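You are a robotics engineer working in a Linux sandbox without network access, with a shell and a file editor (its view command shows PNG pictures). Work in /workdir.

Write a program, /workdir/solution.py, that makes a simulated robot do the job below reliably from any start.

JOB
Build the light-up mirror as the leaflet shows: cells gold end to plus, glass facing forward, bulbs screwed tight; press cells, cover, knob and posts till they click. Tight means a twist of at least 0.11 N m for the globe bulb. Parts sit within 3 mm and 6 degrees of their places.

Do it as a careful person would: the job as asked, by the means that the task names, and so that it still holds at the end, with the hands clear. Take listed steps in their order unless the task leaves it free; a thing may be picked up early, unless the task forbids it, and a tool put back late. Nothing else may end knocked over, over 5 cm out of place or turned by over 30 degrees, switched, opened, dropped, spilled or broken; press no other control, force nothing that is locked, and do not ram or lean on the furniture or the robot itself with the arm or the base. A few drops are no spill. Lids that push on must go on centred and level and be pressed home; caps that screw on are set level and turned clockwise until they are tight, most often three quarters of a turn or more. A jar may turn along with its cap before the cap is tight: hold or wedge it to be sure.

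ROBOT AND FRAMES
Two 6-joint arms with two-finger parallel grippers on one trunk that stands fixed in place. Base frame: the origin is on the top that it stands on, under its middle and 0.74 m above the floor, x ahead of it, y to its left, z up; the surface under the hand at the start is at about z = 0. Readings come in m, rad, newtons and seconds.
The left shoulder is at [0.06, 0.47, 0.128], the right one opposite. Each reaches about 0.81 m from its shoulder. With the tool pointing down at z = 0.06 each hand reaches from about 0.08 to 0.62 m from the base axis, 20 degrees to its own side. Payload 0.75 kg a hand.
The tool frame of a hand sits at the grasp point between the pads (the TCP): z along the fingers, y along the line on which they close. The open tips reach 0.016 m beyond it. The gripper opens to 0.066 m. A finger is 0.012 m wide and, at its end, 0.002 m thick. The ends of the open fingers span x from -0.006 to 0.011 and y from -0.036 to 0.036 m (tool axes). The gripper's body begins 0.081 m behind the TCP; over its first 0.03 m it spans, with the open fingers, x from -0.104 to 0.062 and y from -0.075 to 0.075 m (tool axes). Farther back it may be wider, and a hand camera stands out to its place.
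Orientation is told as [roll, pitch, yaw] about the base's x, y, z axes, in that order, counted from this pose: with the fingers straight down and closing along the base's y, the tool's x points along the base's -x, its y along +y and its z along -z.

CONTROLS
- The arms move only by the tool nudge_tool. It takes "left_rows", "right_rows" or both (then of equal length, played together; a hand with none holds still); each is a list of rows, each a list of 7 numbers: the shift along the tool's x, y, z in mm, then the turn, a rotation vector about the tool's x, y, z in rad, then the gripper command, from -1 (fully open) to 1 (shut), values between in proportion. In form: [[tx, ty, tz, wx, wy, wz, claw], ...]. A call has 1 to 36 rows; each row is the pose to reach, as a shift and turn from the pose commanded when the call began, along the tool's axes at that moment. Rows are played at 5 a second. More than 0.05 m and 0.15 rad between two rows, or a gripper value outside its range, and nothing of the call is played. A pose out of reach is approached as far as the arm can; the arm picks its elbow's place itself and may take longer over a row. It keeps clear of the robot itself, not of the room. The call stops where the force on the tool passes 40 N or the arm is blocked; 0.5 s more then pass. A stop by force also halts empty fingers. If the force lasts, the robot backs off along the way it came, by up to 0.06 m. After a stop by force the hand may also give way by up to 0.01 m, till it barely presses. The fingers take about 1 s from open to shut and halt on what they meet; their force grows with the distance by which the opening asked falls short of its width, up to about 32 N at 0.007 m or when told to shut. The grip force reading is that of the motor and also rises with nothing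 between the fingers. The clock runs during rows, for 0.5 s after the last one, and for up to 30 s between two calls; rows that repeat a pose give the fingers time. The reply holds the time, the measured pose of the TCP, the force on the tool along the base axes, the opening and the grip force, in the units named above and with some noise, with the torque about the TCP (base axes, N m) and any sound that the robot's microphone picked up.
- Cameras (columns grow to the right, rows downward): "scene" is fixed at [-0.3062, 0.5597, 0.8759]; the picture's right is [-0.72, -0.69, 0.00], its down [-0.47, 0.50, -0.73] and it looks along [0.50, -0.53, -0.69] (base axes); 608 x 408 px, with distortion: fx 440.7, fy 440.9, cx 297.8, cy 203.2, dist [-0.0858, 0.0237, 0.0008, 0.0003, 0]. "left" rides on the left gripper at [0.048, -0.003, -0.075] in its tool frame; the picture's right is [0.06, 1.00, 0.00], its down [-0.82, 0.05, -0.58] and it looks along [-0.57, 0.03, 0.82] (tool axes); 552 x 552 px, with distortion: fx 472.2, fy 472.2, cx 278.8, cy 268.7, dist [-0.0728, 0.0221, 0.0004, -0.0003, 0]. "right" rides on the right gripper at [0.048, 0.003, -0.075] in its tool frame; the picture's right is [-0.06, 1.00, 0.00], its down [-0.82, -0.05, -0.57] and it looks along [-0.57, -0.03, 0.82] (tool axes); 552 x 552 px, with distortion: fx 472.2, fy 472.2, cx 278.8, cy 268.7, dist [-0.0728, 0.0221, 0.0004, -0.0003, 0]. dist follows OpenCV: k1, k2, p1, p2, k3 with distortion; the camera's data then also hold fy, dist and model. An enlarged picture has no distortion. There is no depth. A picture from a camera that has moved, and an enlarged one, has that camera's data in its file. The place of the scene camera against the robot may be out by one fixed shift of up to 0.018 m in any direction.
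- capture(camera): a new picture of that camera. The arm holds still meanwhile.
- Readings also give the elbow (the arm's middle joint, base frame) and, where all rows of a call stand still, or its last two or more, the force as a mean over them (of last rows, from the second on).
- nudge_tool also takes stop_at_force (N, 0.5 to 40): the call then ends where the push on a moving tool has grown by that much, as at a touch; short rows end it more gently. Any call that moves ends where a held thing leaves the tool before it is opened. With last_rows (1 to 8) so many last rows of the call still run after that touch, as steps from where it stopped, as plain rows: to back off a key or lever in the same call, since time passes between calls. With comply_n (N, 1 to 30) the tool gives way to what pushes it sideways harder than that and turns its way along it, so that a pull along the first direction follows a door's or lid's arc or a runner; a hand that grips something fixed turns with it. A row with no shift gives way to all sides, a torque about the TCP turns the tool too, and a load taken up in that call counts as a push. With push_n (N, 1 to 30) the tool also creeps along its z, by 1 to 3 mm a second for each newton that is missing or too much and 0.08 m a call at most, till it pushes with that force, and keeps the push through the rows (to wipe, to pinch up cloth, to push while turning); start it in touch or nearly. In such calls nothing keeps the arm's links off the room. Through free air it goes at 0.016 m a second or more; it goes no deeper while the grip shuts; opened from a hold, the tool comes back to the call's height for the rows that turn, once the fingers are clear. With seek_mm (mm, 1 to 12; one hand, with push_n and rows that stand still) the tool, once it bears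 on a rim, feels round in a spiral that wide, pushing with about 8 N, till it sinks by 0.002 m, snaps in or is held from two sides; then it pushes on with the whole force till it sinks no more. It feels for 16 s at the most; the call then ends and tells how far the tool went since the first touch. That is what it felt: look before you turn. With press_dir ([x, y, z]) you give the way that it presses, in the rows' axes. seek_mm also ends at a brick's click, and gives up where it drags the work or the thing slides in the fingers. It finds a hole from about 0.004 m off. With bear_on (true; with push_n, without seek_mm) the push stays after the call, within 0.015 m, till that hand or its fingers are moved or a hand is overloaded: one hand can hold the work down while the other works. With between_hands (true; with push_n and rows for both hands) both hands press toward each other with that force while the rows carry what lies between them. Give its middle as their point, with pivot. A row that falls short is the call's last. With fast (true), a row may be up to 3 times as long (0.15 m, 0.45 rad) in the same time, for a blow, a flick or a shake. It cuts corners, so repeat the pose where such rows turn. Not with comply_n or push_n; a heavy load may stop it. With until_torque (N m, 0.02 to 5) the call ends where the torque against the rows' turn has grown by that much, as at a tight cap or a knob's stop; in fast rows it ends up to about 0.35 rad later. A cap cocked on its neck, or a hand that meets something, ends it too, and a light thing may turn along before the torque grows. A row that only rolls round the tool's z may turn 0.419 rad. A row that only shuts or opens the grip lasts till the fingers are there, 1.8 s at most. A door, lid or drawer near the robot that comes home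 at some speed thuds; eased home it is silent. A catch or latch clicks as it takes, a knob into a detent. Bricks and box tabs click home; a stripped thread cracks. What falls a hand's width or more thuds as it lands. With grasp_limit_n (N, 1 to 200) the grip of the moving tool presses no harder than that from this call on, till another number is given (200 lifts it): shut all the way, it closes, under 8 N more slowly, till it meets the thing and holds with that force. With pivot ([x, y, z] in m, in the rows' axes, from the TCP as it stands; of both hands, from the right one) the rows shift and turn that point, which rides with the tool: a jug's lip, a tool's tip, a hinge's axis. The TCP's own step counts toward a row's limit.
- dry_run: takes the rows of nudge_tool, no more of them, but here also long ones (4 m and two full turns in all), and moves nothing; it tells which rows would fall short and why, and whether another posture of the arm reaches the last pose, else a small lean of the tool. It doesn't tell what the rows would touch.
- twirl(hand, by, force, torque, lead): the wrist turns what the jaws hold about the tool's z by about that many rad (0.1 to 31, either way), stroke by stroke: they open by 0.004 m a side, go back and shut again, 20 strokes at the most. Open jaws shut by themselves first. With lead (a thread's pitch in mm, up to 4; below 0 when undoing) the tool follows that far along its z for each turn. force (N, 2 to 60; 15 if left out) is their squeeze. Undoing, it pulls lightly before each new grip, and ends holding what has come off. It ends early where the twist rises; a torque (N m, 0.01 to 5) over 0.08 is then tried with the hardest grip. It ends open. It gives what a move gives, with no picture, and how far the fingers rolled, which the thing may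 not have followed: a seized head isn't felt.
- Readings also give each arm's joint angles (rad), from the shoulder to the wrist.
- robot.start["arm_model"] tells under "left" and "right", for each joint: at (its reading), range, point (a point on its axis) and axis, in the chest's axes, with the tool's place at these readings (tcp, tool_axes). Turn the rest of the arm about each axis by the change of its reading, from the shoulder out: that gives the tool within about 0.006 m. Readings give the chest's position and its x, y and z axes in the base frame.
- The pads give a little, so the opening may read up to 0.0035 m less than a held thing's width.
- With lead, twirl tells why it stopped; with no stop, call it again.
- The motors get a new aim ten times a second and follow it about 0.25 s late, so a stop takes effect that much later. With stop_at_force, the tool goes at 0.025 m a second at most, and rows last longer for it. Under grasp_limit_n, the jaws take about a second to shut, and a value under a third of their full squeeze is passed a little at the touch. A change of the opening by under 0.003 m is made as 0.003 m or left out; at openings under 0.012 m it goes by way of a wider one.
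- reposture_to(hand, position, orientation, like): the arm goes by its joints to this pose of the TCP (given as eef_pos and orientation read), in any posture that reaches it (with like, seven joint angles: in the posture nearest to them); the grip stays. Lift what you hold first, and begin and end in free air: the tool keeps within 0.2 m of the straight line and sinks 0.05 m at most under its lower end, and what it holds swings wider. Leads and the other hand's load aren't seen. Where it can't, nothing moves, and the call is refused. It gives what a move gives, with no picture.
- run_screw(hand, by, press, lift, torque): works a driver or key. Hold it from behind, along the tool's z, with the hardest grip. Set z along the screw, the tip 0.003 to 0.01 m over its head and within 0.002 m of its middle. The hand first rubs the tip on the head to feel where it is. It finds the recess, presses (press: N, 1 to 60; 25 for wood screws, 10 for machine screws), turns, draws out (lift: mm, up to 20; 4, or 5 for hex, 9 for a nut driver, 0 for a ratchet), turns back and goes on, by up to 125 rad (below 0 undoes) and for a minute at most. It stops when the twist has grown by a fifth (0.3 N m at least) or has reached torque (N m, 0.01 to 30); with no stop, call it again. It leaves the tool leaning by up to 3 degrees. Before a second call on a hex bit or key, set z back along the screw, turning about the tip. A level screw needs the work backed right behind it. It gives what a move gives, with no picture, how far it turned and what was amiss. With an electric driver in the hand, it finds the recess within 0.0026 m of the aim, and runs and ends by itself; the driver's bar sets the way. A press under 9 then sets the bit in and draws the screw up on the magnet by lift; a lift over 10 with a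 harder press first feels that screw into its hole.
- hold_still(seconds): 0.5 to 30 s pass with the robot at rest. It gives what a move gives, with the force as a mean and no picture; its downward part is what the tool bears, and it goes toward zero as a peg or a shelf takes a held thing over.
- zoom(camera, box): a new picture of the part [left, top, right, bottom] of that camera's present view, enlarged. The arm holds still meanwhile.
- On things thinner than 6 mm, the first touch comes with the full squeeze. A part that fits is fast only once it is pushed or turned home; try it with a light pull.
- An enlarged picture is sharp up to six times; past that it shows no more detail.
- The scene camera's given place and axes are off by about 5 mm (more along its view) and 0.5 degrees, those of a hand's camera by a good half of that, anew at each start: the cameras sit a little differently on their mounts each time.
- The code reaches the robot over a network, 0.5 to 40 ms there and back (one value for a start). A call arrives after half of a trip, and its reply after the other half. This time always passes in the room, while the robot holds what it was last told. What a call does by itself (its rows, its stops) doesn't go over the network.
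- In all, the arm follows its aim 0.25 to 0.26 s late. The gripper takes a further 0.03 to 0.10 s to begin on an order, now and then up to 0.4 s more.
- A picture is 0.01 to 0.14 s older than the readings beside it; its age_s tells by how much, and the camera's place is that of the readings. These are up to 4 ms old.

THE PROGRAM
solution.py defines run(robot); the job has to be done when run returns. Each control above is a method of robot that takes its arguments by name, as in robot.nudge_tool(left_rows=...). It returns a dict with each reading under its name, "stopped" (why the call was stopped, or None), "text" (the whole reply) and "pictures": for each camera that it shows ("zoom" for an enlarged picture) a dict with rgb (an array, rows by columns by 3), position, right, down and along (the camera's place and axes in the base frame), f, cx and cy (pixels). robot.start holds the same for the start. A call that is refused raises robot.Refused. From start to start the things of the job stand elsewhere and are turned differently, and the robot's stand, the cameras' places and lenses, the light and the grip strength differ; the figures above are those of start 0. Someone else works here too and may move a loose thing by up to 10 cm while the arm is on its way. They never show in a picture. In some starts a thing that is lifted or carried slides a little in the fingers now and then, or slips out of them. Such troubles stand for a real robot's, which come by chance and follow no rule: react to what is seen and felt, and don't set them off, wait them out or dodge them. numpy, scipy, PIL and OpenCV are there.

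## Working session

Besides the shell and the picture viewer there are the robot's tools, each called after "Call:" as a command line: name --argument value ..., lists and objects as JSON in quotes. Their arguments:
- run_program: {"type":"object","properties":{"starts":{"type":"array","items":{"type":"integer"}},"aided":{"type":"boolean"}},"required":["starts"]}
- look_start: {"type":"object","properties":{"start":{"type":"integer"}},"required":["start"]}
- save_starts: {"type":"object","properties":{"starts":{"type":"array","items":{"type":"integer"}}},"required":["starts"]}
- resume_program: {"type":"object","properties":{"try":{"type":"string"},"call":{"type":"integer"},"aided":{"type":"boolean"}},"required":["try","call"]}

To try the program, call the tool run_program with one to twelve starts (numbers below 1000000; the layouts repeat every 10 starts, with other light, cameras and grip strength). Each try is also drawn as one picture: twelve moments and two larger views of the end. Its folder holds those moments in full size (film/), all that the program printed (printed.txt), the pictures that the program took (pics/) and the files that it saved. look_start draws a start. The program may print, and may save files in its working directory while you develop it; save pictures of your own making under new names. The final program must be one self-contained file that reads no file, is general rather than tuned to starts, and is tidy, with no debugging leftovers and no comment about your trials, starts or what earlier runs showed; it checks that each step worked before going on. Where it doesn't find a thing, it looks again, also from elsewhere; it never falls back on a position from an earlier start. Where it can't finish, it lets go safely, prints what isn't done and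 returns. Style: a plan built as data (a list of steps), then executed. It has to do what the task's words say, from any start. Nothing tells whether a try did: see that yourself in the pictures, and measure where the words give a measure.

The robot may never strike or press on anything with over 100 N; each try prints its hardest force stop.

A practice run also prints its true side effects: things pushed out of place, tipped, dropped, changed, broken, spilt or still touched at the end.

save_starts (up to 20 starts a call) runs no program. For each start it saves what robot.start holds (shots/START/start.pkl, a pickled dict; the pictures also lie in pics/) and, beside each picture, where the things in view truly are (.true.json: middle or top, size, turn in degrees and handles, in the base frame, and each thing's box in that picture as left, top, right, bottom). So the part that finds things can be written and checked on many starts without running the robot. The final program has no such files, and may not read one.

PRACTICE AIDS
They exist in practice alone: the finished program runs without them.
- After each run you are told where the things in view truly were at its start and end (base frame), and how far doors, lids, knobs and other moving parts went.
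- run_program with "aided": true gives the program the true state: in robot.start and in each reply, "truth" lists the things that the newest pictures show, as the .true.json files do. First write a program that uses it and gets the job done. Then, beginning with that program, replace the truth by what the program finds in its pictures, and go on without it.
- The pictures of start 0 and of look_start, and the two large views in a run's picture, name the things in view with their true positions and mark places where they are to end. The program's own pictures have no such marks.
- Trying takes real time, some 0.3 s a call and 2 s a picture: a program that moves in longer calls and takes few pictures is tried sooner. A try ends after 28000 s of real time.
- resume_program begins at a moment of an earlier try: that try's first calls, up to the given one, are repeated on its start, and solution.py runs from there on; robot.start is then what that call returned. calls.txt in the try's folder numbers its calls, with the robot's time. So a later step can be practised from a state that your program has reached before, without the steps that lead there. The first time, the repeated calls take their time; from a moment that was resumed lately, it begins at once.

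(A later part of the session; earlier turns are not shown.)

```bash
cd /workdir; cat runs/011_start0/dbg.txt | cut -c1-220 | head -200
```

```text
  #1 s acquire plinth True 4s plinth:1087/1.00/0.98
  #2 s acquire bulb tray True 8s bulb t:552/0.72/0.80 cell:100/0.96/0.75 cell:96/0.97/0.67 cover:312/0.59/0.84 knob:33/0.88/0.98! bulb:49/0.69/0.68 bulb:47/0.66/0.90 bulb:47/0.77/0.93 bulb:46/0.43/1.00
  #3 s acquire frame tray True 5s frame :543/1.00/1.00 post:332/0.90/1.00 post:332/0.78/1.00 mirror:343/0.83/1.00 rail:684/0.80/0.81 magnif:146/0.91/0.94
  #4 l  finger:898/1.00/1.00
  #5 l  finger:1002/1.00/1.00
  #6 r  finger:917/1.00/1.00
  #7 r  finger:985/1.00/1.00
  #8 l acquire plinth True 1s plinth:2344/0.82/1.00
  #9 l  plinth:2775/0.82/1.00
  #10 l  plinth:2691/0.85/0.89 bulb t:382/0.51/1.00 cover:659/0.53/1.00
  #11 l  plinth:3268/0.78/0.97 bulb t:542/0.79/0.97 cell:204/0.87/0.53 cell:150/0.94/0.44 cover:401/0.70/1.00 knob:73/0.97/0.86 bulb:122/0.82/0.72 bulb:90/0.85/1.00 bulb:119/0.81/1.00 bulb:105/0.74/1.00
  #12 l  plinth:242/1.00/1.00 frame :989/1.00/0.99 post:973/0.88/1.00 post:852/0.84/1.00 mirror:670/0.91/1.00 rail:1902/0.78/1.00 magnif:484/0.83/0.97
  #13 l  plinth:1172/0.76/1.00 bulb t:96/0.96/1.00 frame :824/0.99/1.00 cover:84/0.78/1.00 post:662/0.85/1.00 post:991/0.92/1.00 mirror:750/0.49/1.00 rail:1092/0.82/0.87 magnif:389/0.65/0.95
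left [ 0.04  0.28 -0.14  1.85 -1.04 -2.2 ] [-0.79 -0.94  1.96 -0.01 -0.    0.  ] [ 0.55  0.52  1.73  0.09  0.16 -0.02]
  #14 r acquire plinth True 1s plinth:2468/0.94/1.00
  #15 r  plinth:2682/0.90/0.97 frame :412/0.86/1.00 rail:395/0.73/1.00
  #16 r  plinth:2682/0.87/1.00
  #17 r  plinth:2603/0.88/0.99 frame :443/0.85/1.00 post:414/1.00/1.00 post:408/0.99/1.00 rail:1104/0.81/0.94 magnif:557/0.87/0.85
  #18 r  plinth:182/1.00/1.00 bulb t:1328/1.00/1.00 cell:293/0.86/0.89 cell:294/0.88/0.91 cover:995/0.97/1.00 knob:87/0.86/1.00 bulb:126/0.93/0.84 bulb:126/0.94/0.78 bulb:122/0.85/1.00 bulb:122/0.87/1.00
  #19 r  plinth:791/0.99/1.00 bulb t:1116/1.00/0.96 frame :59/1.00/1.00 cell:269/0.84/0.78 cell:300/0.86/0.87 cover:767/0.72/1.00 knob:58/0.96/0.80 bulb:137/0.96/0.89 bulb:152/1.00/1.00 bulb:102/0.98/1.00 bulb:173/1.00/1
right [ 0.35  0.8  -0.49 -2.2   1.64  0.71] [-0.08  0.39 -0.71  0.   -0.    0.  ] [ 0.34  0.61  0.46 -0.25  0.09  0.19]
[([174.5,  -1.7,   0. ,  -0. ,   0. ,  -0.4]), ([ 163.6, -241.4,    0. ,   -0. ,    0. ,   -0.5]), ([169.8, 262.1,   0. ,   0. ,  -0. ,  -6.2])]
== 0 cell 106.4
grasp right 0/0 [   0.     2.5   11.   127.3 -127.3    0. ] [-9.5 62.  17.   0.   0.   0. ]
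  #20 r  plinth:2069/0.88/1.00 bulb t:303/1.00/1.00 cell:673/0.74/0.77 cover:781/0.85/1.00 bulb:144/0.93/1.00
  #21 r  plinth:827/0.73/1.00 bulb t:185/0.87/1.00 cell:816/0.72/0.70 cover:327/1.00/1.00 bulb:80/0.92/1.00
fetch miss [-0.24 -1.68 -2.15]
  #22 r  plinth:819/0.75/1.00 bulb t:185/0.96/1.00 cell:816/0.80/0.69 cover:329/1.00/1.00 bulb:97/1.00/1.00
fetch miss [ 0.4  -0.32 -0.54]
  #23 r  plinth:565/0.93/1.00 bulb t:147/0.94/1.00 cell:945/0.81/0.66 cover:351/1.00/1.00
at grasp [-0.6 -0.8 -0.9 -0.1  0.2 -0. ]
width 16.6 [-0.1  0.1 -0.4  0.2  0.2 -0. ]
  #24 r  plinth:397/0.80/1.00 cell:724/0.91/0.76 cover:384/0.98/1.00 bulb:98/1.00/1.00
held 16.6 [-0.2 -0.6  2.3 -3.6 -0.2 -0.3]
  #25 r  plinth:1012/0.97/1.00 frame :219/0.72/1.00 cell:724/0.83/0.63 rail:295/0.89/1.00
  #26 l  plinth:2528/0.76/1.00 bulb t:65/1.00/1.00 frame :62/0.85/1.00 cell:349/0.64/0.47
  #27 l  plinth:2086/0.87/1.00 bulb t:129/0.49/1.00 cell:560/0.56/0.44
  #28 l  plinth:2933/0.85/1.00 cell:684/0.64/0.53
held 16.6 [-0.3 -0.7  2.7 -3.8 -0.2 -0.4]
  #29 l  plinth:2686/0.89/0.96 bulb t:126/0.75/1.00 frame :155/1.00/1.00 cell:321/0.46/0.46 cover:320/0.46/1.00 rail:108/1.00/1.00
  #30 l  plinth:1376/0.82/0.86 cell:505/0.13/0.48!
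  #31 l  plinth:2638/0.92/1.00 cell:628/0.41/0.57!
held 16.6 [-0.3 -0.7  2.7 -3.7 -0.2 -0.4]
  #32 l  plinth:2625/0.88/0.98 bulb t:104/0.45/1.00 frame :150/1.00/1.00 cell:313/0.53/0.44 cover:286/0.54/1.00 rail:102/1.00/1.00
  #33 l  plinth:1313/0.97/0.90 cell:466/0.35/0.44!
  #34 l  plinth:2574/0.95/1.00 cell:610/0.67/0.55
hover [ 1.09 -0.07 26.18  1.34 -0.07 26.03] 0.13
  #35 l  plinth:2652/0.89/0.99 bulb t:104/0.59/1.00 frame :150/1.00/1.00 cell:313/0.51/0.45 cover:303/0.46/1.00 rail:102/1.00/1.00
  #36 l  plinth:1403/0.97/0.91 cell:453/0.46/0.42
  #37 l  plinth:2566/0.94/1.00 cell:619/0.57/0.49
hover [-1.9  -0.02 25.46 -1.76 -0.02 25.53] 0.21
  #38 l  plinth:2613/0.89/0.98 bulb t:99/0.81/1.00 frame :149/1.00/1.00 cell:310/0.57/0.46 cover:288/0.47/1.00 rail:107/1.00/1.00
  #39 l  plinth:1290/0.96/0.90 cell:463/0.44/0.44
  #40 l  plinth:2576/0.95/1.00 cell:613/0.59/0.54
hover [-0.29 -0.63 24.44 -0.53 -0.63 24.36] 0.14
  #41 l  plinth:2585/0.87/0.99 bulb t:81/0.36/1.00! frame :149/1.00/1.00 cell:299/0.54/0.48 cover:300/0.48/1.00 rail:102/1.00/1.00
  #42 l  plinth:1330/0.98/0.89 cell:438/0.61/0.43
  #43 l  plinth:2487/0.96/1.00 cell:580/0.69/0.46
entry [-0.4   0.62 18.03 -0.59  0.62 18.06] 0.08
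press 0 [-0.04 -0.07  1.73 -0.03 -0.07  1.64] 0.2 [] [2.0, 9.5, 8.5]
press 6 [-0.42 -0.23 -2.63 -0.19 -0.23 -2.63] 0.1 [] [0.2, 5.2, 11.3]
   ! nudge_tool {'heard': 'snap'}
press 12 [-0.43 -0.3  -4.48 -0.2  -0.3  -4.74] 0.3 ['snap'] [1.2, 8.9, 15.2]
  #44 l  plinth:2292/0.89/1.00 bulb t:73/0.97/1.00 frame :149/1.00/1.00 cell:123/0.86/0.57 cover:334/0.51/1.00 rail:107/0.95/1.00
  #45 l  plinth:751/0.94/1.00 cell:111/1.00/0.56
  #46 l  plinth:2135/0.94/1.00 cell:266/0.85/0.53
pressed [[-2.1  -1.03 -3.79]
 [-1.34 -1.04 -4.52]] 0.01
  #47 r  plinth:2130/0.95/0.91 frame :776/0.87/1.00 cell:658/0.80/0.46 rail:1386/0.69/0.98
  #48 l  plinth:2684/0.86/0.98 bulb t:122/0.89/1.00 frame :144/1.00/1.00 cell:220/0.68/0.76 cover:334/0.50/1.00 rail:106/0.95/1.00
  #49 l  plinth:1514/0.98/0.88 cell:385/0.89/0.76
  #50 l  plinth:2924/0.96/1.00 cell:494/0.90/0.66
left [[-0.14 -0.02 -1.87]
 [ 0.75 -0.03 -2.47]] 0.01
== 1 cell 185.2
grasp right 0/0 [   0.     2.5   11.   127.3 -127.3    0. ] [-40.5  62.   17.    0.    0.    0. ]
  #51 r  plinth:882/0.73/1.00 bulb t:326/0.98/1.00 cell:654/0.84/0.76 cover:510/0.89/1.00 knob:177/1.00/0.76 bulb:195/0.85/0.89 bulb:222/0.96/1.00
  #52 r  plinth:492/0.70/1.00 bulb t:222/1.00/1.00 cell:809/0.79/0.76 cover:28/0.66/1.00! knob:95/1.00/1.00 bulb:93/0.94/1.00
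fetch miss [1.24 1.05 2.35]
  #53 r  plinth:488/0.78/1.00 bulb t:218/1.00/1.00 cell:816/0.77/0.75 cover:43/0.57/1.00 knob:109/0.96/1.00 bulb:83/1.00/1.00
fetch miss [0.26 0.95 0.81]
  #54 r  plinth:101/0.38/1.00! bulb t:232/1.00/1.00 cell:943/0.80/0.67 cover:55/0.84/1.00
at grasp [-0.3  0.5 -0.5  0.2  0.1 -0.1]
width 16.6 [-0.1  0.5  0.4 -0.1  0.2 -0.1]
  #55 r  plinth:213/0.51/1.00 bulb t:113/1.00/1.00 cell:741/0.91/0.86 knob:145/1.00/1.00 bulb:86/0.86/1.00
held 16.6 [-0.1 -0.3  0.3 -2.2  0.1  0. ]
  #56 r  plinth:1064/1.00/1.00 frame :217/0.83/1.00 cell:503/0.67/0.47 cell:745/0.86/0.66 rail:318/0.81/1.00
  #57 l  plinth:2704/0.82/0.95 cell:229/0.82/0.58 cell:350/0.51/0.49
  #58 l  plinth:2050/0.87/1.00 cell:351/0.83/0.75 cell:549/0.64/0.45
  #59 l  plinth:1860/0.80/1.00 cell:299/0.88/0.50 cell:659/0.85/0.55
held 16.6 [ 0.  -0.5  1.  -2.8  0.1  0.3]
  #60 l  plinth:2283/0.76/0.95 bulb t:205/0.94/1.00 frame :70/1.00/1.00 cell:218/0.59/0.50 cell:341/0.69/0.52 bulb:48/0.90/1.00 bulb:119/0.85/1.00 bulb:35/0.96/1.00!
  #61 l  plinth:2408/0.77/0.88 bulb t:289/0.68/1.00 cell:345/0.61/0.44 cell:548/0.30/0.47! bulb:53/1.00/1.00
  #62 l  plinth:2660/0.77/1.00 cell:531/0.69/0.52 cell:683/0.61/0.57
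held 16.6 [ 0.  -0.5  1.  -2.8  0.1  0.3]
  #63 l  plinth:2232/0.78/0.98 bulb t:204/0.84/1.00 frame :84/1.00/1.00 cell:191/0.64/0.29! cell:339/0.59/0.52 bulb:48/0.97/1.00 bulb:119/0.83/1.00 bulb:35/0.92/1.00!
  #64 l  plinth:2351/0.76/0.94 bulb t:300/0.72/1.00 cell:297/0.61/0.20! cell:515/0.34/0.47! bulb:65/1.00/1.00
  #65 l  plinth:2623/0.78/1.00 cell:466/0.73/0.32! cell:688/0.73/0.54
hover [ 0.17  0.78 25.79  0.14  0.78 25.52] 0.47
  #66 l  plinth:2266/0.78/0.98 bulb t:203/0.94/1.00 frame :91/1.00/1.00 cell:185/0.68/0.36! cell:337/0.68/0.49 bulb:45/0.89/1.00 bulb:119/0.87/1.00 bulb:35/0.96/1.00!
  #67 l  plinth:2334/0.75/0.95 bulb t:301/0.78/1.00 cell:289/0.64/0.22! cell:528/0.35/0.44! bulb:69/0.94/1.00
  #68 l  plinth:2730/0.85/1.00 cell:463/0.72/0.40 cell:678/0.60/0.50
hover [ 0.72 -1.06 24.38  0.79 -1.06 24.36] 0.32
  #69 l  plinth:2220/0.76/0.98 bulb t:203/0.95/1.00 frame :84/1.00/1.00 cell:191/0.68/0.35! cell:340/0.63/0.53 bulb:45/0.96/1.00 bulb:119/0.83/1.00 bulb:34/0.92/1.00!
  #70 l  plinth:2346/0.77/0.94 bulb t:306/0.65/1.00 cell:306/0.63/0.20! cell:525/0.44/0.45 bulb:73/0.89/1.00
  #71 l  plinth:2615/0.86/1.00 cell:471/0.71/0.38! cell:685/0.65/0.47
hover [-0.25  0.27 26.36 -0.2   0.27 26.12] 0.3
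  #72 l  plinth:2228/0.75/0.98 bulb t:202/0.93/1.00 frame :91/1.00/1.00 cell:97/0.49/0.66 cell:317/0.74/0.51 bulb:45/0.93/1.00 bulb:119/0.70/1.00 bulb:34/0.92/1.00!
  #73 l  plinth:2236/0.76/0.94 bulb t:301/0.72/1.00 cell:480/0.70/0.48 bulb:69/0.94/1.00
  #74 l  plinth:2727/0.90/1.00 cell:240/0.73/0.69 cell:645/0.71/0.50
entry [-0.34 -1.12 12.69 -0.32 -1.12 12.65] 0.28
press 0 [-0.27 -0.01  2.47 -0.27 -0.01  2.62] 0.2 [] [-0.4, -2.9, 3.3]
press 6 [-0.58 -0.26 -2.21 -0.73 -0.26 -2.25] 0.1 [] [-1.5, -12.0, 3.2]
   ! nudge_tool {'heard': 'snap'}
press 12 [-0.66 -0.36 -4.4  -0.84 -0.36 -4.44] 0.1 ['snap'] [-1.0, -3.6, 9.7]
  #75 l  plinth:2010/0.77/0.98 bulb t:189/0.97/1.00 frame :101/1.00/1.00 cell:70/0.48/0.52 cell:80/0.57/0.75 bulb:45/0.86/1.00 bulb:49/0.67/1.00 bulb:35/0.84/1.00!
  #76 l  plinth:1811/0.78/0.93 bulb t:269/0.81/1.00 cell:83/0.30/1.00!
  #77 l  plinth:2344/0.91/1.00 cell:173/0.90/0.55 cell:183/0.69/0.78
pressed [[ 0.66  0.55 -2.45]
 [ 0.28  0.54 -3.31]] 0.01
  #78 r  plinth:1935/1.00/1.00 frame :763/0.89/0.73 cell:656/0.65/0.48 cell:647/0.91/0.62 rail:1929/0.58/0.99
  #79 l  plinth:2588/0.67/0.99 bulb t:200/0.91/1.00 frame :93/1.00/1.00 cell:204/0.80/0.83 cell:174/0.54/0.92 bulb:43/0.96/1.00 bulb:119/0.74/1.00 bulb:34/0.92/1.00!
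  #80 l  plinth:3146/0.71/0.96 bulb t:299/0.69/1.00 cell:322/0.80/0.83 cell:357/0.89/0.81 bulb:77/0.84/1.00
  #81 l  plinth:3424/0.72/1.00 cell:493/0.81/0.87 cell:385/0.83/0.89
left [[-0.15  0.52 -1.04]
 [-0.59  0.47 -3.41]] 0.04
== 2 cover 279.0
grasp right 0/0 [   0.     2.5   27.   127.3 -127.3    0. ] [-25.  62.  23.   0.   0.   0.]
  #82 r  plinth:1320/0.87/1.00 bulb t:490/1.00/0.90 cell:132/0.58/0.58 cell:147/0.67/0.69 cover:1061/0.94/0.96
  #83 r  plinth:365/1.00/1.00 bulb t:328/1.00/1.00 cover:982/0.86/0.90
fetch miss [ 0.29 -0.85  1.21]
  #84 r  plinth:288/1.00/1.00 bulb t:334/1.00/1.00 cover:977/0.88/0.89
at grasp [-0.1 -0.9  0.4  0.3  0.1  0. ]
width 10.9 [ 0.  -0.6  0.6  0.5  0.1  0.1]
  #85 r  plinth:197/1.00/1.00 bulb t:186/1.00/1.00 cover:663/0.93/0.91
held 10.8 [ 0.3 -0.2 -0.8  0.8 -1.   0.3]
  #86 r  plinth:184/1.00/1.00 frame :143/0.83/1.00 cover:666/0.92/0.91 rail:336/0.57/1.00 magnif:41/1.00/1.00
  #87 l  plinth:2323/0.91/0.93 bulb t:174/0.78/1.00 frame :149/1.00/1.00 cell:88/0.57/0.60 cell:73/0.41/1.00! cover:1164/0.62/0.95 rail:202/1.00/1.00
  #88 l  plinth:1113/1.00/0.91 cell:110/0.17/0.75! cover:1694/0.75/0.94
  #89 l  plinth:1713/0.91/1.00 cell:136/0.75/0.54 cell:199/0.60/1.00 cover:1856/0.75/0.93
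held 10.8 [ 0.5 -0.1 -1.1  0.4 -0.3 -0.1]
  #90 l  plinth:2335/0.88/0.96 bulb t:97/0.29/1.00! frame :333/1.00/1.00 cell:68/0.72/1.00 cell:81/0.40/0.94! cover:1163/0.57/0.99 bulb:47/0.54/1.00
  #91 l  plinth:1704/0.68/0.91 cell:94/0.59/0.94 cover:1713/0.65/0.99
  #92 l  plinth:3049/0.71/1.00 cell:173/0.81/1.00 cell:125/0.44/0.89 cover:1903/0.64/0.98
held 10.8 [ 0.5 -0.1 -1.1  0.4 -0.1 -0. ]
  #93 l  plinth:2321/0.89/0.96 bulb t:87/0.09/1.00! frame :332/0.98/1.00 cell:47/0.56/1.00 cell:65/0.36/0.87! cover:1153/0.65/1.00 bulb:39/0.12/1.00!
  #94 l  plinth:1705/0.80/0.92 cover:1676/0.63/1.00
  #95 l  plinth:3121/0.86/1.00 cell:120/0.81/1.00 cell:102/0.48/0.72 cover:1884/0.55/0.99
hover [ 0.1  -0.67 10.08  0.35 -0.67  9.93] 0.46
  #96 l  plinth:2089/0.89/0.87 bulb t:52/0.19/1.00! frame :332/1.00/1.00 cover:985/0.55/1.00 bulb:27/0.62/1.00!
  #97 l  plinth:1791/0.79/0.90 cover:1095/0.70/1.00
  #98 l  plinth:2517/0.88/1.00 cover:1680/0.72/0.97
entry [-0.39 -0.06  2.76 -0.15 -0.06  2.67] 0.3
press 0 [-0.75 -0.18  0.07 -0.62 -0.18 -0.02] 0.3 [] [0.0, 2.3, 8.3]
press 6 [-0.75 -0.08 -0.23 -0.62 -0.08 -0.32] 0.3 [] [0.4, 3.6, 15.1]
   ! nudge_tool {'heard': 'snap'}
press 12 [-1.3  -0.34 -0.85 -1.17 -0.34 -1.1 ] 0.2 ['snap'] [-0.5, -1.3, 19.3]
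  #99 l  plinth:1664/0.86/0.96 bulb t:30/0.27/1.00! frame :327/0.94/1.00 cover:847/0.83/0.99 bulb:17/0.29/1.00!
  #100 l  plinth:1066/0.63/0.89 cover:657/0.97/1.00
  #101 l  plinth:2131/0.86/1.00 cover:1203/0.86/0.99
pressed [[-0.14  0.11 -0.6 ]
 [-0.29  0.11 -0.26]] 0.01
  #102 r  plinth:580/0.81/0.94 frame :1179/0.87/1.00 cover:1107/0.88/0.94 post:314/1.00/1.00 post:284/0.98/1.00 rail:1959/0.67/0.99 magnif:330/0.76/1.00
  #103 l  plinth:1880/0.84/0.98 bulb t:120/0.48/1.00 frame :327/0.92/1.00 cover:805/0.82/0.97 bulb:130/0.80/1.00
  #104 l  plinth:1480/0.73/0.93 cover:1319/0.79/0.97
  #105 l  plinth:2214/0.88/1.00 cover:1381/0.76/0.97
left [[ 0.18 -0.17 -0.82]
 [-0.04 -0.18 -0.67]] 0.01
== 3 knob 356.9
grasp right 0/0 [   0.     2.5   19.   127.3 -127.3    0. ] [-30. -30.  31.   0.   0.   0.]
  #106 r  plinth:475/0.71/1.00 bulb t:811/1.00/1.00 knob:157/0.76/0.83
  #107 r  plinth:246/0.66/1.00 bulb t:825/0.99/1.00 knob:202/0.95/0.87
fetch miss [-0.57  0.54  1.1 ]
  #108 r  plinth:32/1.00/1.00! bulb t:1075/1.00/0.98 knob:243/0.97/0.77
at grasp [-0.8  0.   0.9 -0.2  0.1 -0.3]
width 25.0 [-0.5  0.8  1.4  0.   0.1 -0.2]
  #109 r  plinth:126/0.80/1.00 bulb t:1147/0.99/1.00 knob:171/1.00/0.74
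held 25.0 [-0.1  0.6 -1.  -0.4  0.2  0.2]
  #110 r  plinth:488/0.94/1.00 frame :314/0.94/1.00 cover:585/0.84/0.97 knob:170/0.98/0.34! rail:189/1.00/1.00
  #111 l  plinth:916/0.93/1.00 bulb t:669/0.73/0.99 cover:941/0.87/0.89 knob:78/0.98/0.82 bulb:164/0.85/0.85 bulb:66/0.87/1.00 bulb:167/0.81/1.00 bulb:99/0.88/1.00
  #112 l  plinth:836/0.86/1.00 bulb t:590/0.81/1.00 cover:595/0.88/1.00 knob:169/1.00/0.64 bulb:120/0.89/1.00 bulb:39/1.00/1.00!
held 25.0 [ 0.   1.2 -1.4  2.   0.4  0.2]
  #113 l  plinth:1157/0.71/1.00 bulb t:233/0.70/1.00 cover:340/0.97/0.92 knob:110/0.97/0.56
  #114 l  plinth:900/0.92/1.00 bulb t:116/0.75/1.00 cover:97/1.00/1.00 knob:251/0.96/0.46
held 25.0 [ 0.2  1.3 -1.2  0.9 -0.3  0.2]
  #115 l  plinth:1130/0.71/1.00 bulb t:233/0.53/1.00 cover:328/0.98/0.92 knob:110/1.00/0.49
  #116 l  plinth:826/0.90/1.00 bulb t:103/1.00/1.00 cover:96/1.00/1.00 knob:255/1.00/0.46
hover [ 0.46  0.32 14.85] 0.62
  #117 l  plinth:1074/0.69/0.96 bulb t:233/0.54/1.00 cover:322/1.00/0.93 knob:108/0.97/0.26!
  #118 l  plinth:705/0.90/0.92 bulb t:109/0.95/1.00 cover:92/1.00/1.00 knob:247/0.97/0.26!
entry [-0.17 -0.65  4.55] 0.63
press 0 [-0.21  0.01  0.35] 0.7 [] [0.6, 1.1, 7.6]
press 6 [-0.21  0.18  0.14] 0.2 [] [0.4, 2.1, 12.9]
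   ! nudge_tool {'heard': 'snap'}
press 12 [-0.37 -0.11 -1.15] 0.2 ['snap'] [0.4, 1.8, 17.4]
  #119 l  plinth:1050/0.69/1.00 bulb t:233/0.54/1.00 cover:324/1.00/0.93 knob:103/0.97/0.15!
  #120 l  plinth:676/0.90/1.00 bulb t:108/0.78/1.00 cover:96/1.00/1.00 knob:239/0.97/0.18!
pressed [[-0.19 -0.1  -1.05]] 0.0
  #121 r  plinth:1083/0.97/0.99 frame :811/0.79/1.00 cover:890/0.90/0.96 knob:171/0.95/0.61 rail:938/0.91/0.96
  #122 l  plinth:1095/0.69/1.00 bulb t:232/0.59/1.00 cover:318/1.00/0.93 knob:163/0.88/0.47
```

```bash
cd /workdir; cat src/s1_core.py
```

```text
"""Builds the light-up mirror with two arms.

One Kalman filter holds the errors of arms and cameras and the place of every part. It is corrected
by fitting the parts' outlines to pictures. The job is a list of steps (PLAN); for each, one hand
fetches and fits the part while the other hand's camera watches. Lengths are in mm, angles in rad.
"""
from collections import defaultdict
from dataclasses import dataclass
from itertools import product

import cv2
import numpy as np
from scipy.spatial import ConvexHull
from scipy.spatial.distance import cdist

DEG = np.pi / 180
X, Y, Z = np.eye(3)
norm = np.linalg.norm


class Trouble(Exception):
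    """A step did not go as it should."""


class NoWay(Trouble):
    """An arm cannot get to where it should."""


# ---------------------------------------------------------------- rigid motions

def pose(place=(0, 0, 0), turn=(0, 0, 0)):
    """The 4 x 4 pose with this place and rotation vector."""
    m = np.eye(4)
    m[:3, :3] = cv2.Rodrigues(np.array(turn, float))[0]
    m[:3, 3] = place
    return m


def turned(axis, angle):
    return pose(turn=axis * angle)


def raised(m, height):
    return pose(Z * height) @ m


def frame(x, y, z, place):
    """The pose with about these axes."""
    u, _, v = np.linalg.svd(np.c_[x, y, z])
    m = pose(place)
    m[:3, :3] = u @ v
    return m


def inverse(m):
    out = np.eye(4)
    out[:3, :3] = m[:3, :3].T
    out[:3, 3] = -m[:3, :3].T @ m[:3, 3]
    return out


def apply(m, points):
    return np.asarray(points, float) @ m[:3, :3].T + m[:3, 3]


def rotation_vector(m):
    return cv2.Rodrigues(np.ascontiguousarray(m[:3, :3]))[0].ravel()


def unit(v):
    return v / norm(v)


def adjoint(m):
    """Takes a small (shift, turn) in the axes of m to the same motion about the world's origin."""
    x, y, z = m[:3, 3]
    out = np.zeros((6, 6))
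    out[:3, :3] = out[3:, 3:] = m[:3, :3]
    out[:3, 3:] = np.array([[0, -z, y], [z, 0, -x], [-y, x, 0]]) @ m[:3, :3]
    return out


def spread(shift, turn):
    """Six standard deviations from a shift in mm and a turn in degrees (one or three of each)."""
    return np.r_[np.ones(3) * shift, np.ones(3) * turn * DEG]


# ---------------------------------------------------------------- shapes

class Solid:
    """A convex body that hides what lies behind it, except through the openings in its top."""

    def __init__(self, corners, openings=()):
        self.corners = np.array(corners, float)
        self.faces = np.unique(ConvexHull(self.corners).equations.round(6), axis=0)
        self.openings = np.array(openings, float).reshape(-1, 4)

    def hides(self, eye, points):
        at_eye = self.faces[:, :3] @ eye + self.faces[:, 3] + 0.35
        rate = (points - eye) @ self.faces[:, :3].T
        crossing = -at_eye / np.where(abs(rate) < 1e-9, 1e-9, rate)
        enter = np.where(rate < -1e-9, crossing, 0).max(1).clip(0)
        leave = np.where(rate < -1e-9, 1, crossing).min(1).clip(None, 1)
        hidden = enter < leave
        entry = eye + enter[:, None] * (points - eye)
        for opening in self.openings:
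            within = [(abs(p[:, :2] - opening[:2]) < opening[2:] + 0.2).all(1) for p in (entry, points)]
            hidden &= ~(within[0] & within[1])
        return hidden


def unhidden(eye, points, bodies):
    """Which points no body hides from eye. A body is a pose with a list of solids."""
    free = np.ones(len(points), bool)
    for place, solids in bodies:
        to_body = inverse(place)
        own_eye, ends = apply(to_body, eye), apply(to_body, points)
        for solid in solids:
            free[free] = ~solid.hides(own_eye, ends[free])
    return free


def corners(low, high):
    return [(x, y, z) for x in (low[0], high[0]) for y in (low[1], high[1]) for z in (low[2], high[2])]


def circle(centre, radius, axis, count):
    """Points on a circle, and its direction at each."""
    u = unit(np.cross(axis, X if abs(axis[0]) < 0.7 else Y))
    v = np.cross(axis, u)
    a = np.linspace(0, 2 * np.pi, count, endpoint=False)[:, None]
    return centre + radius * (np.cos(a) * u + np.sin(a) * v), np.cos(a) * v - np.sin(a) * u


class Shape:
    """What a thing shows to a camera: edges, round outlines, coloured spots and solids."""

    def __init__(self, step=1.5):
        self.step = step
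        self.edges, self.rods, self.balls, self.solids, self.spots = [], [], [], [], {}

    def _along(self, a, b):
        count = max(2, int(norm(b - a) / self.step + 0.37))
        return a + (np.arange(count)[:, None] + 0.5) / count * (b - a)

    def line(self, a, b):
        a, b = np.array(a, float), np.array(b, float)
        points = self._along(a, b)
        self.edges.append((points, np.tile(unit(b - a), (len(points), 1))))

    def rectangle(self, centre, half_x, half_y, trim=1.0):
        x, y, z = centre
        for k in (1, -1):
            self.line((x + k * half_x, y - half_y + trim, z), (x + k * half_x, y + half_y - trim, z))
            self.line((x - half_x + trim, y + k * half_y, z), (x + half_x - trim, y + k * half_y, z))

    def ring(self, centre, radius, axis=Z):
        self.edges.append(circle(centre, radius, axis, max(16, int(6 * radius / self.step))))

    def rod(self, a, b, radius):
        """The outline of a cylinder, or of a rounded edge."""
        a, b = np.array(a, float), np.array(b, float)
        self.rods.append((self._along(a, b), unit(b - a), radius))

    def ball(self, centre, radius):
        self.balls.append((np.array(centre, float), radius))
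        bands = [circle(centre + Z * radius * np.sin(a), radius * np.cos(a), Z, 12)[0]
                 for a in np.linspace(-1.3, 1.3, 7)]
        self.solids.append(Solid(np.vstack(bands)))

    def cylinder(self, a, b, radius):
        """The outline and the solid of a cylinder, without its rims."""
        axis = unit(np.subtract(b, a))
        self.rod(a, b, radius)
        self.solids.append(Solid(np.vstack([circle(end, radius, axis, 24)[0] for end in (a, b)])))

    def block(self, low, high, trim=1.0):
        """The twelve edges and the solid of a box."""
        low, high = np.array(low, float), np.array(high, float)
        self.solids.append(Solid(corners(low, high)))
        for start in np.array(corners(low, high)):
            for k, axis in enumerate((X, Y, Z)):
                if start[k] == low[k] and high[k] - low[k] > 2 * trim + 1:
                    self.line(start + axis * trim, start + axis * (high[k] - low[k] - trim))

    def paint(self, colour, xs, ys, zs):
        points = np.stack(np.meshgrid(xs, ys, zs), -1).reshape(-1, 3)
        self.spots[colour] = np.vstack([self.spots.get(colour, np.zeros((0, 3))), points])

    def outline(self, eye):
        """Points on all edges and on the outlines as seen from eye, with their directions."""
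        parts = list(self.edges)
        for points, axis, radius in self.rods:
            to_eye = eye - points[0] - axis * ((eye - points[0]) @ axis)
            sine = min(1.0, radius / norm(to_eye))
            across = np.cross(axis, unit(to_eye)) * np.sqrt(1 - sine ** 2)
            for k in (1, -1):
                parts.append((points + radius * (sine * unit(to_eye) + k * across), np.tile(axis, (len(points), 1))))
        for centre, radius in self.balls:
            to_eye, sine = unit(eye - centre), radius / norm(eye - centre)
            parts.append(circle(centre + to_eye * radius * sine, radius * np.sqrt(1 - sine ** 2), to_eye, 72))
        return np.vstack([p for p, _ in parts]), np.vstack([d for _, d in parts])

    def corners(self):
        return np.vstack([solid.corners for solid in self.solids])


# ---------------------------------------------------------------- pictures

# Each colour as (red against green, yellow against blue), in logarithms, and how far it may stray.
COLOURS = {"pink": (0.27, 0.13, 0.08, 0.11), "wood": (0.14, 0.26, 0.06, 0.10), "gold": (0.19, 0.50, 0.11, 0.24),
           "blue": (-0.20, -0.40, 0.24, 0.30), "white": (0.04, 0.09, 0.06, 0.10)}


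class Picture:
    """An undistorted picture, as brightness and two colour contrasts."""

    def __init__(self, camera, shot):
        self.camera, self.rgb = camera, shot["rgb"]
        self.focal, self.centre = shot["f"], np.array([shot["cx"], shot["cy"]])
        self.size = np.array(self.rgb.shape[1::-1])
        red, green, blue = cv2.split(np.log(cv2.GaussianBlur(self.rgb.astype(np.float32), (0, 0), 0.7) + 25))
        self.layers = np.dstack([(red + green + blue) / 3, red - green, (red + green) / 2 - blue])
        grain = np.median(norm(self.layers[:, 2:] - self.layers[:, :-2], axis=2)) / 2
        self.faint = max(0.008, 2.2 * float(grain))

    def project(self, points):
        return points[..., :2] / points[..., 2:].clip(1) * self.focal + self.centre

    def shows(self, pixels):
        return ((pixels > 4) & (pixels < self.size - 5)).all(-1)

    def sample(self, pixels):
        pixels = pixels.astype(np.float32)
        return cv2.remap(self.layers, pixels[..., 0], pixels[..., 1], cv2.INTER_LINEAR, None, cv2.BORDER_REPLICATE)

    def edges(self, pixels, normals, reach):
        """The offsets and strengths of the four strongest edges along each normal."""
        steps = np.arange(-reach - 2, reach + 3, dtype=float)
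        lines = pixels[:, None] + steps[:, None] * normals[:, None]
        along = normals[:, None, ::-1] * (-1, 1)
        profile = sum(self.sample(lines + k * along) for k in (-1.5, 0, 1.5)) / 3
        slope = norm(profile[:, 2:] - profile[:, :-2], axis=2) / 2
        a, b, c = slope[:, :-2], slope[:, 1:-1], slope[:, 2:]
        peaks = np.where((b > a) & (b >= c) & (b > self.faint), b, 0)
        best = np.arange(len(pixels))[:, None], np.argsort(-peaks, 1)[:, :4]
        between = (a - c)[best] / np.minimum(2 * (a - 2 * b + c)[best], -1e-9) * (peaks[best] > 0)
        return steps[2:-2][best[1]] + between, peaks[best].clip(0, 0.07)

    def edge_maps(self, slack):
        """For eight directions: how well an edge across it lies within slack pixels."""
        smooth = cv2.GaussianBlur(self.layers, (0, 0), 0.8)
        right, down = cv2.Sobel(smooth, -1, 1, 0) / 8, cv2.Sobel(smooth, -1, 0, 1) / 8
        disc = cv2.getStructuringElement(cv2.MORPH_ELLIPSE, (2 * int(slack / 2 + 0.5) + 1,) * 2)
        maps = []
        for angle in np.arange(8) * np.pi / 8:
            c, s = np.float32([np.cos(angle), np.sin(angle)])
            across = norm(right * c + down * s, axis=2) - norm(down * c - right * s, axis=2)
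            maps.append(cv2.GaussianBlur(cv2.dilate((across / 0.025).clip(0, 1), disc), (0, 0), 0.5 + slack / 3))
        return np.array(maps)

    def colour_map(self, colour):
        *middle, stray_red, stray_yellow = COLOURS[colour]
        contrast = cv2.GaussianBlur(self.layers, (0, 0), 1.5)
        miss = norm((contrast[..., 1:] - middle) / (stray_red, stray_yellow), axis=2)
        return (1.8 - miss).clip(0, 1) * (contrast[..., 0] > np.log(55))


# ---------------------------------------------------------------- what is believed about the world

class Belief:
    """Mean and covariance of the errors of all links, six numbers for each."""

    def __init__(self):
        self.mean, self.cov = np.zeros(0), np.zeros((0, 0))


class Link:
    """An uncertain pose in a chain of frames."""

    def __init__(self, belief, anchor, deviation):
        self.belief, self.at = belief, slice(len(belief.mean), len(belief.mean) + 6)
        belief.mean, belief.cov = np.pad(belief.mean, (0, 6)), np.pad(belief.cov, (0, 6))
        self.reset(anchor, deviation)

    @property
    def error(self):
        return self.belief.mean[self.at]

    def reset(self, anchor, deviation):
        self.anchor = anchor
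        self.fade(0, deviation)

    def fade(self, keep, deviation):
        """Keeps only that share of what is known about this link."""
        self.belief.mean[self.at] *= keep
        self.belief.cov[self.at] *= keep
        self.belief.cov[:, self.at] *= keep
        self.loosen(deviation * np.sqrt(1 - keep ** 2))

    def loosen(self, deviation):
        self.belief.cov[self.at, self.at] += np.diag(deviation ** 2)

    def after(self, parent):
        """Pose and Jacobian (world motion per error) of the frame that this link hangs on parent."""
        start, jacobian = parent.locate() if parent else (np.eye(4), np.zeros((6, len(self.belief.mean))))
        end = start @ self.anchor @ pose(self.error[:3], self.error[3:])
        jacobian[:, self.at] = adjoint(end)
        return end, jacobian


class Thing:
    """Something that stands on the table (parent None), in another thing or in a hand."""

    def __init__(self, belief, name, shape, parent=None, place=np.eye(4), deviation=spread(0, 0)):
        self.name, self.shape, self.parent = name, shape, parent
        self.link = Link(belief, place, deviation)
        self.known = False

    def locate(self):
        return self.link.after(self.parent)

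    @property
    def pose(self):
        return self.locate()[0]

    def hang(self, parent, world_pose, deviation):
        self.parent = parent
        self.link.reset(inverse(parent.pose) @ world_pose if parent else world_pose, deviation)


class Camera(Thing):
    def __init__(self, belief, name, shot, parent, parent_pose, deviation):
        place = frame(shot["right"], shot["down"], shot["along"], np.array(shot["position"]) * 1000)
        super().__init__(belief, name, None, parent, inverse(parent_pose) @ place, deviation)
        self.focal, self.centre = shot["f"], np.array([shot["cx"], shot["cy"]])
        self.size = np.array(shot["rgb"].shape[1::-1])


@dataclass
class Sight:
    """How well a picture bears out a thing's believed pose."""
    length: float = 0.0     # pixels of outline in view
    edges: float = 0.0      # the share of them that lies on edges
    colour: float = 1.0     # the share of its coloured spots that have their colour

    @property
    def quality(self):
        return self.edges * (0.4 + 0.6 * self.colour)

    @property
    def good(self):
        return self.length > 40 and self.edges > 0.42 and self.colour > 0.4


class Vision:
    """Takes pictures and corrects the belief by them."""

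    def __init__(self, robot, belief):
        self.robot, self.belief = robot, belief
        self.things, self.arms = [], []

    def snap(self, camera, focus=None, span=None):
        """A picture of the whole view, or of about span mm round the point focus."""
        low, high = np.zeros(2), camera.size
        if focus is not None:
            point = apply(inverse(camera.pose), focus)
            share = np.clip(span * camera.focal / max(point[2], 1) / camera.size.min(), 0.2, 1)
            middle = point[:2] / max(point[2], 1) * camera.focal + camera.centre
            size = np.round(camera.size * share)
            low = np.clip(np.round(middle - size / 2), 0, camera.size - size)
            high = low + size
        reply = self.robot.zoom(camera=camera.name, box=[int(v) for v in (*low, *high)])
        return Picture(camera, reply["pictures"]["zoom"])

    def _in_view(self, picture, thing, place, point_sets):
        """For each set of points of a thing at that place: which are in the picture and not hidden."""
        camera = picture.camera.pose
        points = apply(place, np.vstack(point_sets))
        local = apply(inverse(camera), points)
        free = (local[:, 2] > 30) & picture.shows(picture.project(local))
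        bodies = [(place if t is thing else t.pose, t.shape.solids) for t in self.things if t.known or t is thing]
        bodies += [body for arm in self.arms for body in arm.bodies(picture.camera)]
        free[free] = unhidden(camera[:3, 3], points[free], bodies)
        return np.split(free, np.cumsum([len(s) for s in point_sets])[:-1])

    def _visible(self, picture, thing, place):
        """Masks of the visible points of a thing's outline and of each of its colours."""
        points, _ = thing.shape.outline(apply(inverse(place), picture.camera.pose[:3, 3]))
        outline, *spots = self._in_view(picture, thing, place, [points, *thing.shape.spots.values()])
        return outline, dict(zip(thing.shape.spots, spots))

    @staticmethod
    def _trace(picture, thing, place, mask):
        """World points, pixels, normals and pixel lengths of the masked points of an outline."""
        camera = picture.camera.pose
        points, directions = thing.shape.outline(apply(inverse(place), camera[:3, 3]))
        to_camera = inverse(camera) @ place
        pixels = picture.project(apply(to_camera, points[mask]))
        along = picture.project(apply(to_camera, points[mask] + 0.1 * directions[mask])) - pixels
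        length = norm(along, axis=1) + 1e-9
        normals = along[:, ::-1] * (-1, 1) / length[:, None]
        return apply(place, points[mask]), pixels, normals, length * 10 * thing.shape.step

    @staticmethod
    def _gradient(picture, points, normals):
        """Pixels that each world point moves along its normal, per world motion."""
        camera = picture.camera.pose
        local = apply(inverse(camera), points)
        pull = np.c_[normals, -(normals * local[:, :2]).sum(1) / local[:, 2]] * picture.focal / local[:, 2:]
        pull = pull @ camera[:3, :3].T
        return np.c_[pull, np.cross(points, pull)]

    def _solve(self, picture, prior, terms):
        """One step of the iterated filter. Returns the covariance that goes with the new mean."""
        count = len(prior)
        total, pull = np.zeros((count, count)), np.zeros(count)
        for thing, points, gradient, misses, weights in terms:
            relative = thing.locate()[1] - picture.camera.locate()[1]
            information = gradient.T @ (gradient * weights[:, None])
            to_world = adjoint(pose(points.mean(0)))
            floor = to_world @ np.diag(spread(0.08, 0.08) ** 2) @ to_world.T
            temper = np.linalg.inv(np.eye(6) + information @ floor)
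            total += relative.T @ temper @ information @ relative
            pull += relative.T @ temper @ gradient.T @ (weights * misses)
        cov = np.linalg.solve(np.eye(count) + self.belief.cov @ total, self.belief.cov)
        self.belief.mean = prior + cov @ (pull + total @ (self.belief.mean - prior))
        return (cov + cov.T) / 2

    def _align(self, picture, things, prior, widest):
        """Draws the outlines onto the picture's edges, within an ever narrower band."""
        cov, masks, bands = self.belief.cov, {}, {}
        for turn in range(9):
            terms = []
            for thing in things:
                place, jacobian = thing.locate()
                if turn in (0, 4):
                    masks[thing] = self._visible(picture, thing, place)[0]
                if masks[thing].sum() < 8:
                    continue
                points, pixels, normals, lengths = self._trace(picture, thing, place, masks[thing])
                gradient = self._gradient(picture, points, normals)
                if thing not in bands:
                    relative = jacobian - picture.camera.locate()[1]
                    doubt = (gradient @ (relative @ self.belief.cov @ relative.T) * gradient).sum(1)
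                    bands[thing] = np.clip(1.3 * np.sqrt(doubt.mean()), 1.5, widest)
                band = bands[thing] ** max(0, 1 - turn / 7)
                offsets, strengths = picture.edges(pixels, normals, int(2.5 * band) + 1)
                shares = strengths * np.exp(-0.5 * (offsets / band) ** 2)
                trust = shares.sum(1) / (shares.sum(1) + 0.01)
                misses = (shares * offsets).sum(1) / (shares.sum(1) + 1e-12)
                terms.append((thing, points, gradient, misses, trust * (lengths / 4).clip(0, 1) / (4 * band ** 2)))
            cov = self._solve(picture, prior, terms)
        return cov

    def judge(self, picture, thing):
        place = thing.pose
        outline, spots = self._visible(picture, thing, place)
        if outline.sum() < 8:
            return Sight()
        _, pixels, normals, lengths = self._trace(picture, thing, place, outline)
        offsets, strengths = picture.edges(pixels, normals, 2)
        slack = max(1.3, 0.4 * np.percentile(lengths, 80) / thing.shape.step)
        hits = ((abs(offsets) < slack) & (strengths > 0)).any(1)
        to_camera, matches = inverse(picture.camera.pose) @ place, []
        for colour, mask in spots.items():
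            if mask.any():
                column, row = picture.project(apply(to_camera, thing.shape.spots[colour][mask])).astype(int).T
                matches += list(picture.colour_map(colour)[row, column])
        return Sight(lengths.sum(), lengths @ hits / lengths.sum(), np.mean(matches) if len(matches) > 3 else 1.0)

    def fit(self, picture, things=None, start=None, widest=14):
        """Corrects the belief by the things that the picture bears out, and tells how well it shows each."""
        things = [t for t in things or self.things if t.known]
        prior, sights = self.belief.mean.copy(), {}
        things = [t for t in things if self._visible(picture, t, t.pose)[0].sum() >= 8]
        while things:
            self.belief.mean = (prior if start is None else start).copy()
            cov = self._align(picture, things, prior, widest)
            sights.update({t: self.judge(picture, t) for t in things})
            if all(sights[t].good for t in things):
                self.belief.cov = cov
                break
            things = [t for t in things if sights[t].good]
            self.belief.mean = prior.copy()
        return defaultdict(Sight, sights)

    def look(self, camera, focus=None, span=None):
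        return self.fit(self.snap(camera, focus, span))

    def search(self, picture, things, plane, reach, angles, step):
        """The likeliest motions of a group of things along the x-y plane of the frame plane."""
        to_camera = inverse(picture.camera.pose)
        slack = step * picture.focal / max(apply(to_camera, plane[:3, 3])[2], 60)
        colours = sorted({colour for thing in things for colour in thing.shape.spots})
        maps = np.concatenate([picture.edge_maps(slack), *[picture.colour_map(c)[None] for c in colours]])
        maps = np.pad(maps, ((0, 0), (1, 1), (1, 1)), constant_values=0.3).astype(np.float32)
        grid = [np.arange(-r, r + step / 2, step) for r in np.ones(2) * reach]
        shifts = np.stack(np.meshgrid(*grid, [0]), -1).reshape(-1, 3)
        seen_shifts = np.float32(shifts @ (to_camera @ plane)[:3, :3].T)
        found = []
        for angle in angles:
            motion = plane @ turned(Z, angle) @ inverse(plane)
            points, layers, weights = self._probes(picture, things, motion, colours)
            pixels = picture.project(np.float32(apply(to_camera, points)) + seen_shifts[:, None])
            pixels = np.clip(pixels + 1.5, 0, picture.size + 1).astype(int)
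            scores = maps[layers, pixels[..., 1], pixels[..., 0]] @ weights
            for _ in range(2):
                best = scores.argmax()
                found.append((scores[best], plane @ pose(shifts[best], Z * angle) @ inverse(plane)))
                scores[norm(shifts - shifts[best], axis=1) < 4 * step] = 0
        return [motion for _, motion in sorted(found, key=lambda item: -item[0])]

    def _probes(self, picture, things, motion, colours):
        """A thinned set of the points that the things would show, each with its map and weight."""
        eye = picture.camera.pose[:3, 3]
        bodies = [(motion @ thing.pose, thing.shape.solids) for thing in things]
        edges, spots = [], []
        for thing, (place, _) in zip(things, bodies):
            own_eye = apply(inverse(place), eye)
            sets = [thing.shape.outline(own_eye)[0], *thing.shape.spots.values()]
            masks = [unhidden(eye, apply(place, points), bodies) for points in sets]
            points, _, normals, lengths = self._trace(picture, thing, place, masks[0])
            edges.append(np.c_[points, np.round(np.arctan2(*normals.T[::-1]) * 8 / np.pi) % 8, lengths])
            for colour, own, mask in zip(thing.shape.spots, sets[1:], masks[1:]):
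                spots.append(np.c_[apply(place, own), np.tile((8 + colours.index(colour), 1), (len(own), 1))][mask])
        probes = []
        for group, count, share in ((edges, 170, 0.65), (spots, 50, 0.35)):
            if sum(map(len, group)):
                group = np.vstack(group)
                group = group[::len(group) // count + 1]
                probes.append(np.c_[group[:, :4], share * group[:, 4] / group[:, 4].sum()])
        probes = np.vstack(probes)
        return probes[:, :3], probes[:, 3].astype(int), probes[:, 4]

    def _mean_for(self, picture, things, motion):
        """The likeliest errors with which the things would appear as if they had made that motion."""
        prior = self.belief.mean.copy()
        to_camera = inverse(picture.camera.pose) @ motion
        marks = {t: t.shape.corners()[::len(t.shape.corners()) // 16 + 1] for t in things}
        aims = {t: picture.project(apply(to_camera @ t.pose, marks[t])) for t in things}
        for _ in range(4):
            terms = []
            for thing in things:
                points = apply(thing.pose, marks[thing])
                misses = aims[thing] - picture.project(apply(inverse(picture.camera.pose), points))
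                points, normals = points.repeat(2, 0), np.tile(np.eye(2), (len(points), 1))
                weights = picture.shows(aims[thing]).repeat(2) / 4.0
                terms.append((thing, points, self._gradient(picture, points, normals), misses.ravel(), weights))
            self._solve(picture, prior, terms)
        mean, self.belief.mean = self.belief.mean, prior
        return mean

    def acquire(self, picture, things, plane, reach, angles, step, deviation=None):
        """Searches for a group of things. With a deviation, the first of them is taken to have moved and
        its link is set anew; without, the miss is put down to the errors of arm and camera."""
        first, belief = things[0], self.belief
        was_known = [t.known for t in things]
        before, place = (belief.mean.copy(), belief.cov.copy(), first.link.anchor), first.pose
        for thing in things:
            thing.known = True
        results, tried = [(0, before)], []
        for motion in self.search(picture, things, plane, reach, angles, step):
            marks = apply(motion @ place, first.shape.corners())
            if len(tried) == 4 or any(abs(marks - other).max() < 1.5 * step for other in tried):
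                continue
            tried.append(marks)
            if deviation is None:
                sights = self.fit(picture, things, self._mean_for(picture, things, motion), widest=7)
            else:
                first.hang(first.parent, motion @ place, deviation)
                sights = self.fit(picture, things, widest=7)
            if sights[first].good:
                quality = np.average([sights[t].quality for t in things], weights=[sights[t].length for t in things])
                results.append((quality, (belief.mean, belief.cov, first.link.anchor)))
            belief.mean, belief.cov, first.link.anchor = before[0].copy(), before[1].copy(), before[2]
        quality, (belief.mean, belief.cov, first.link.anchor) = max(results, key=lambda result: result[0])
        if not quality:
            for thing, known in zip(things, was_known):
                thing.known = known
        return quality > 0
```

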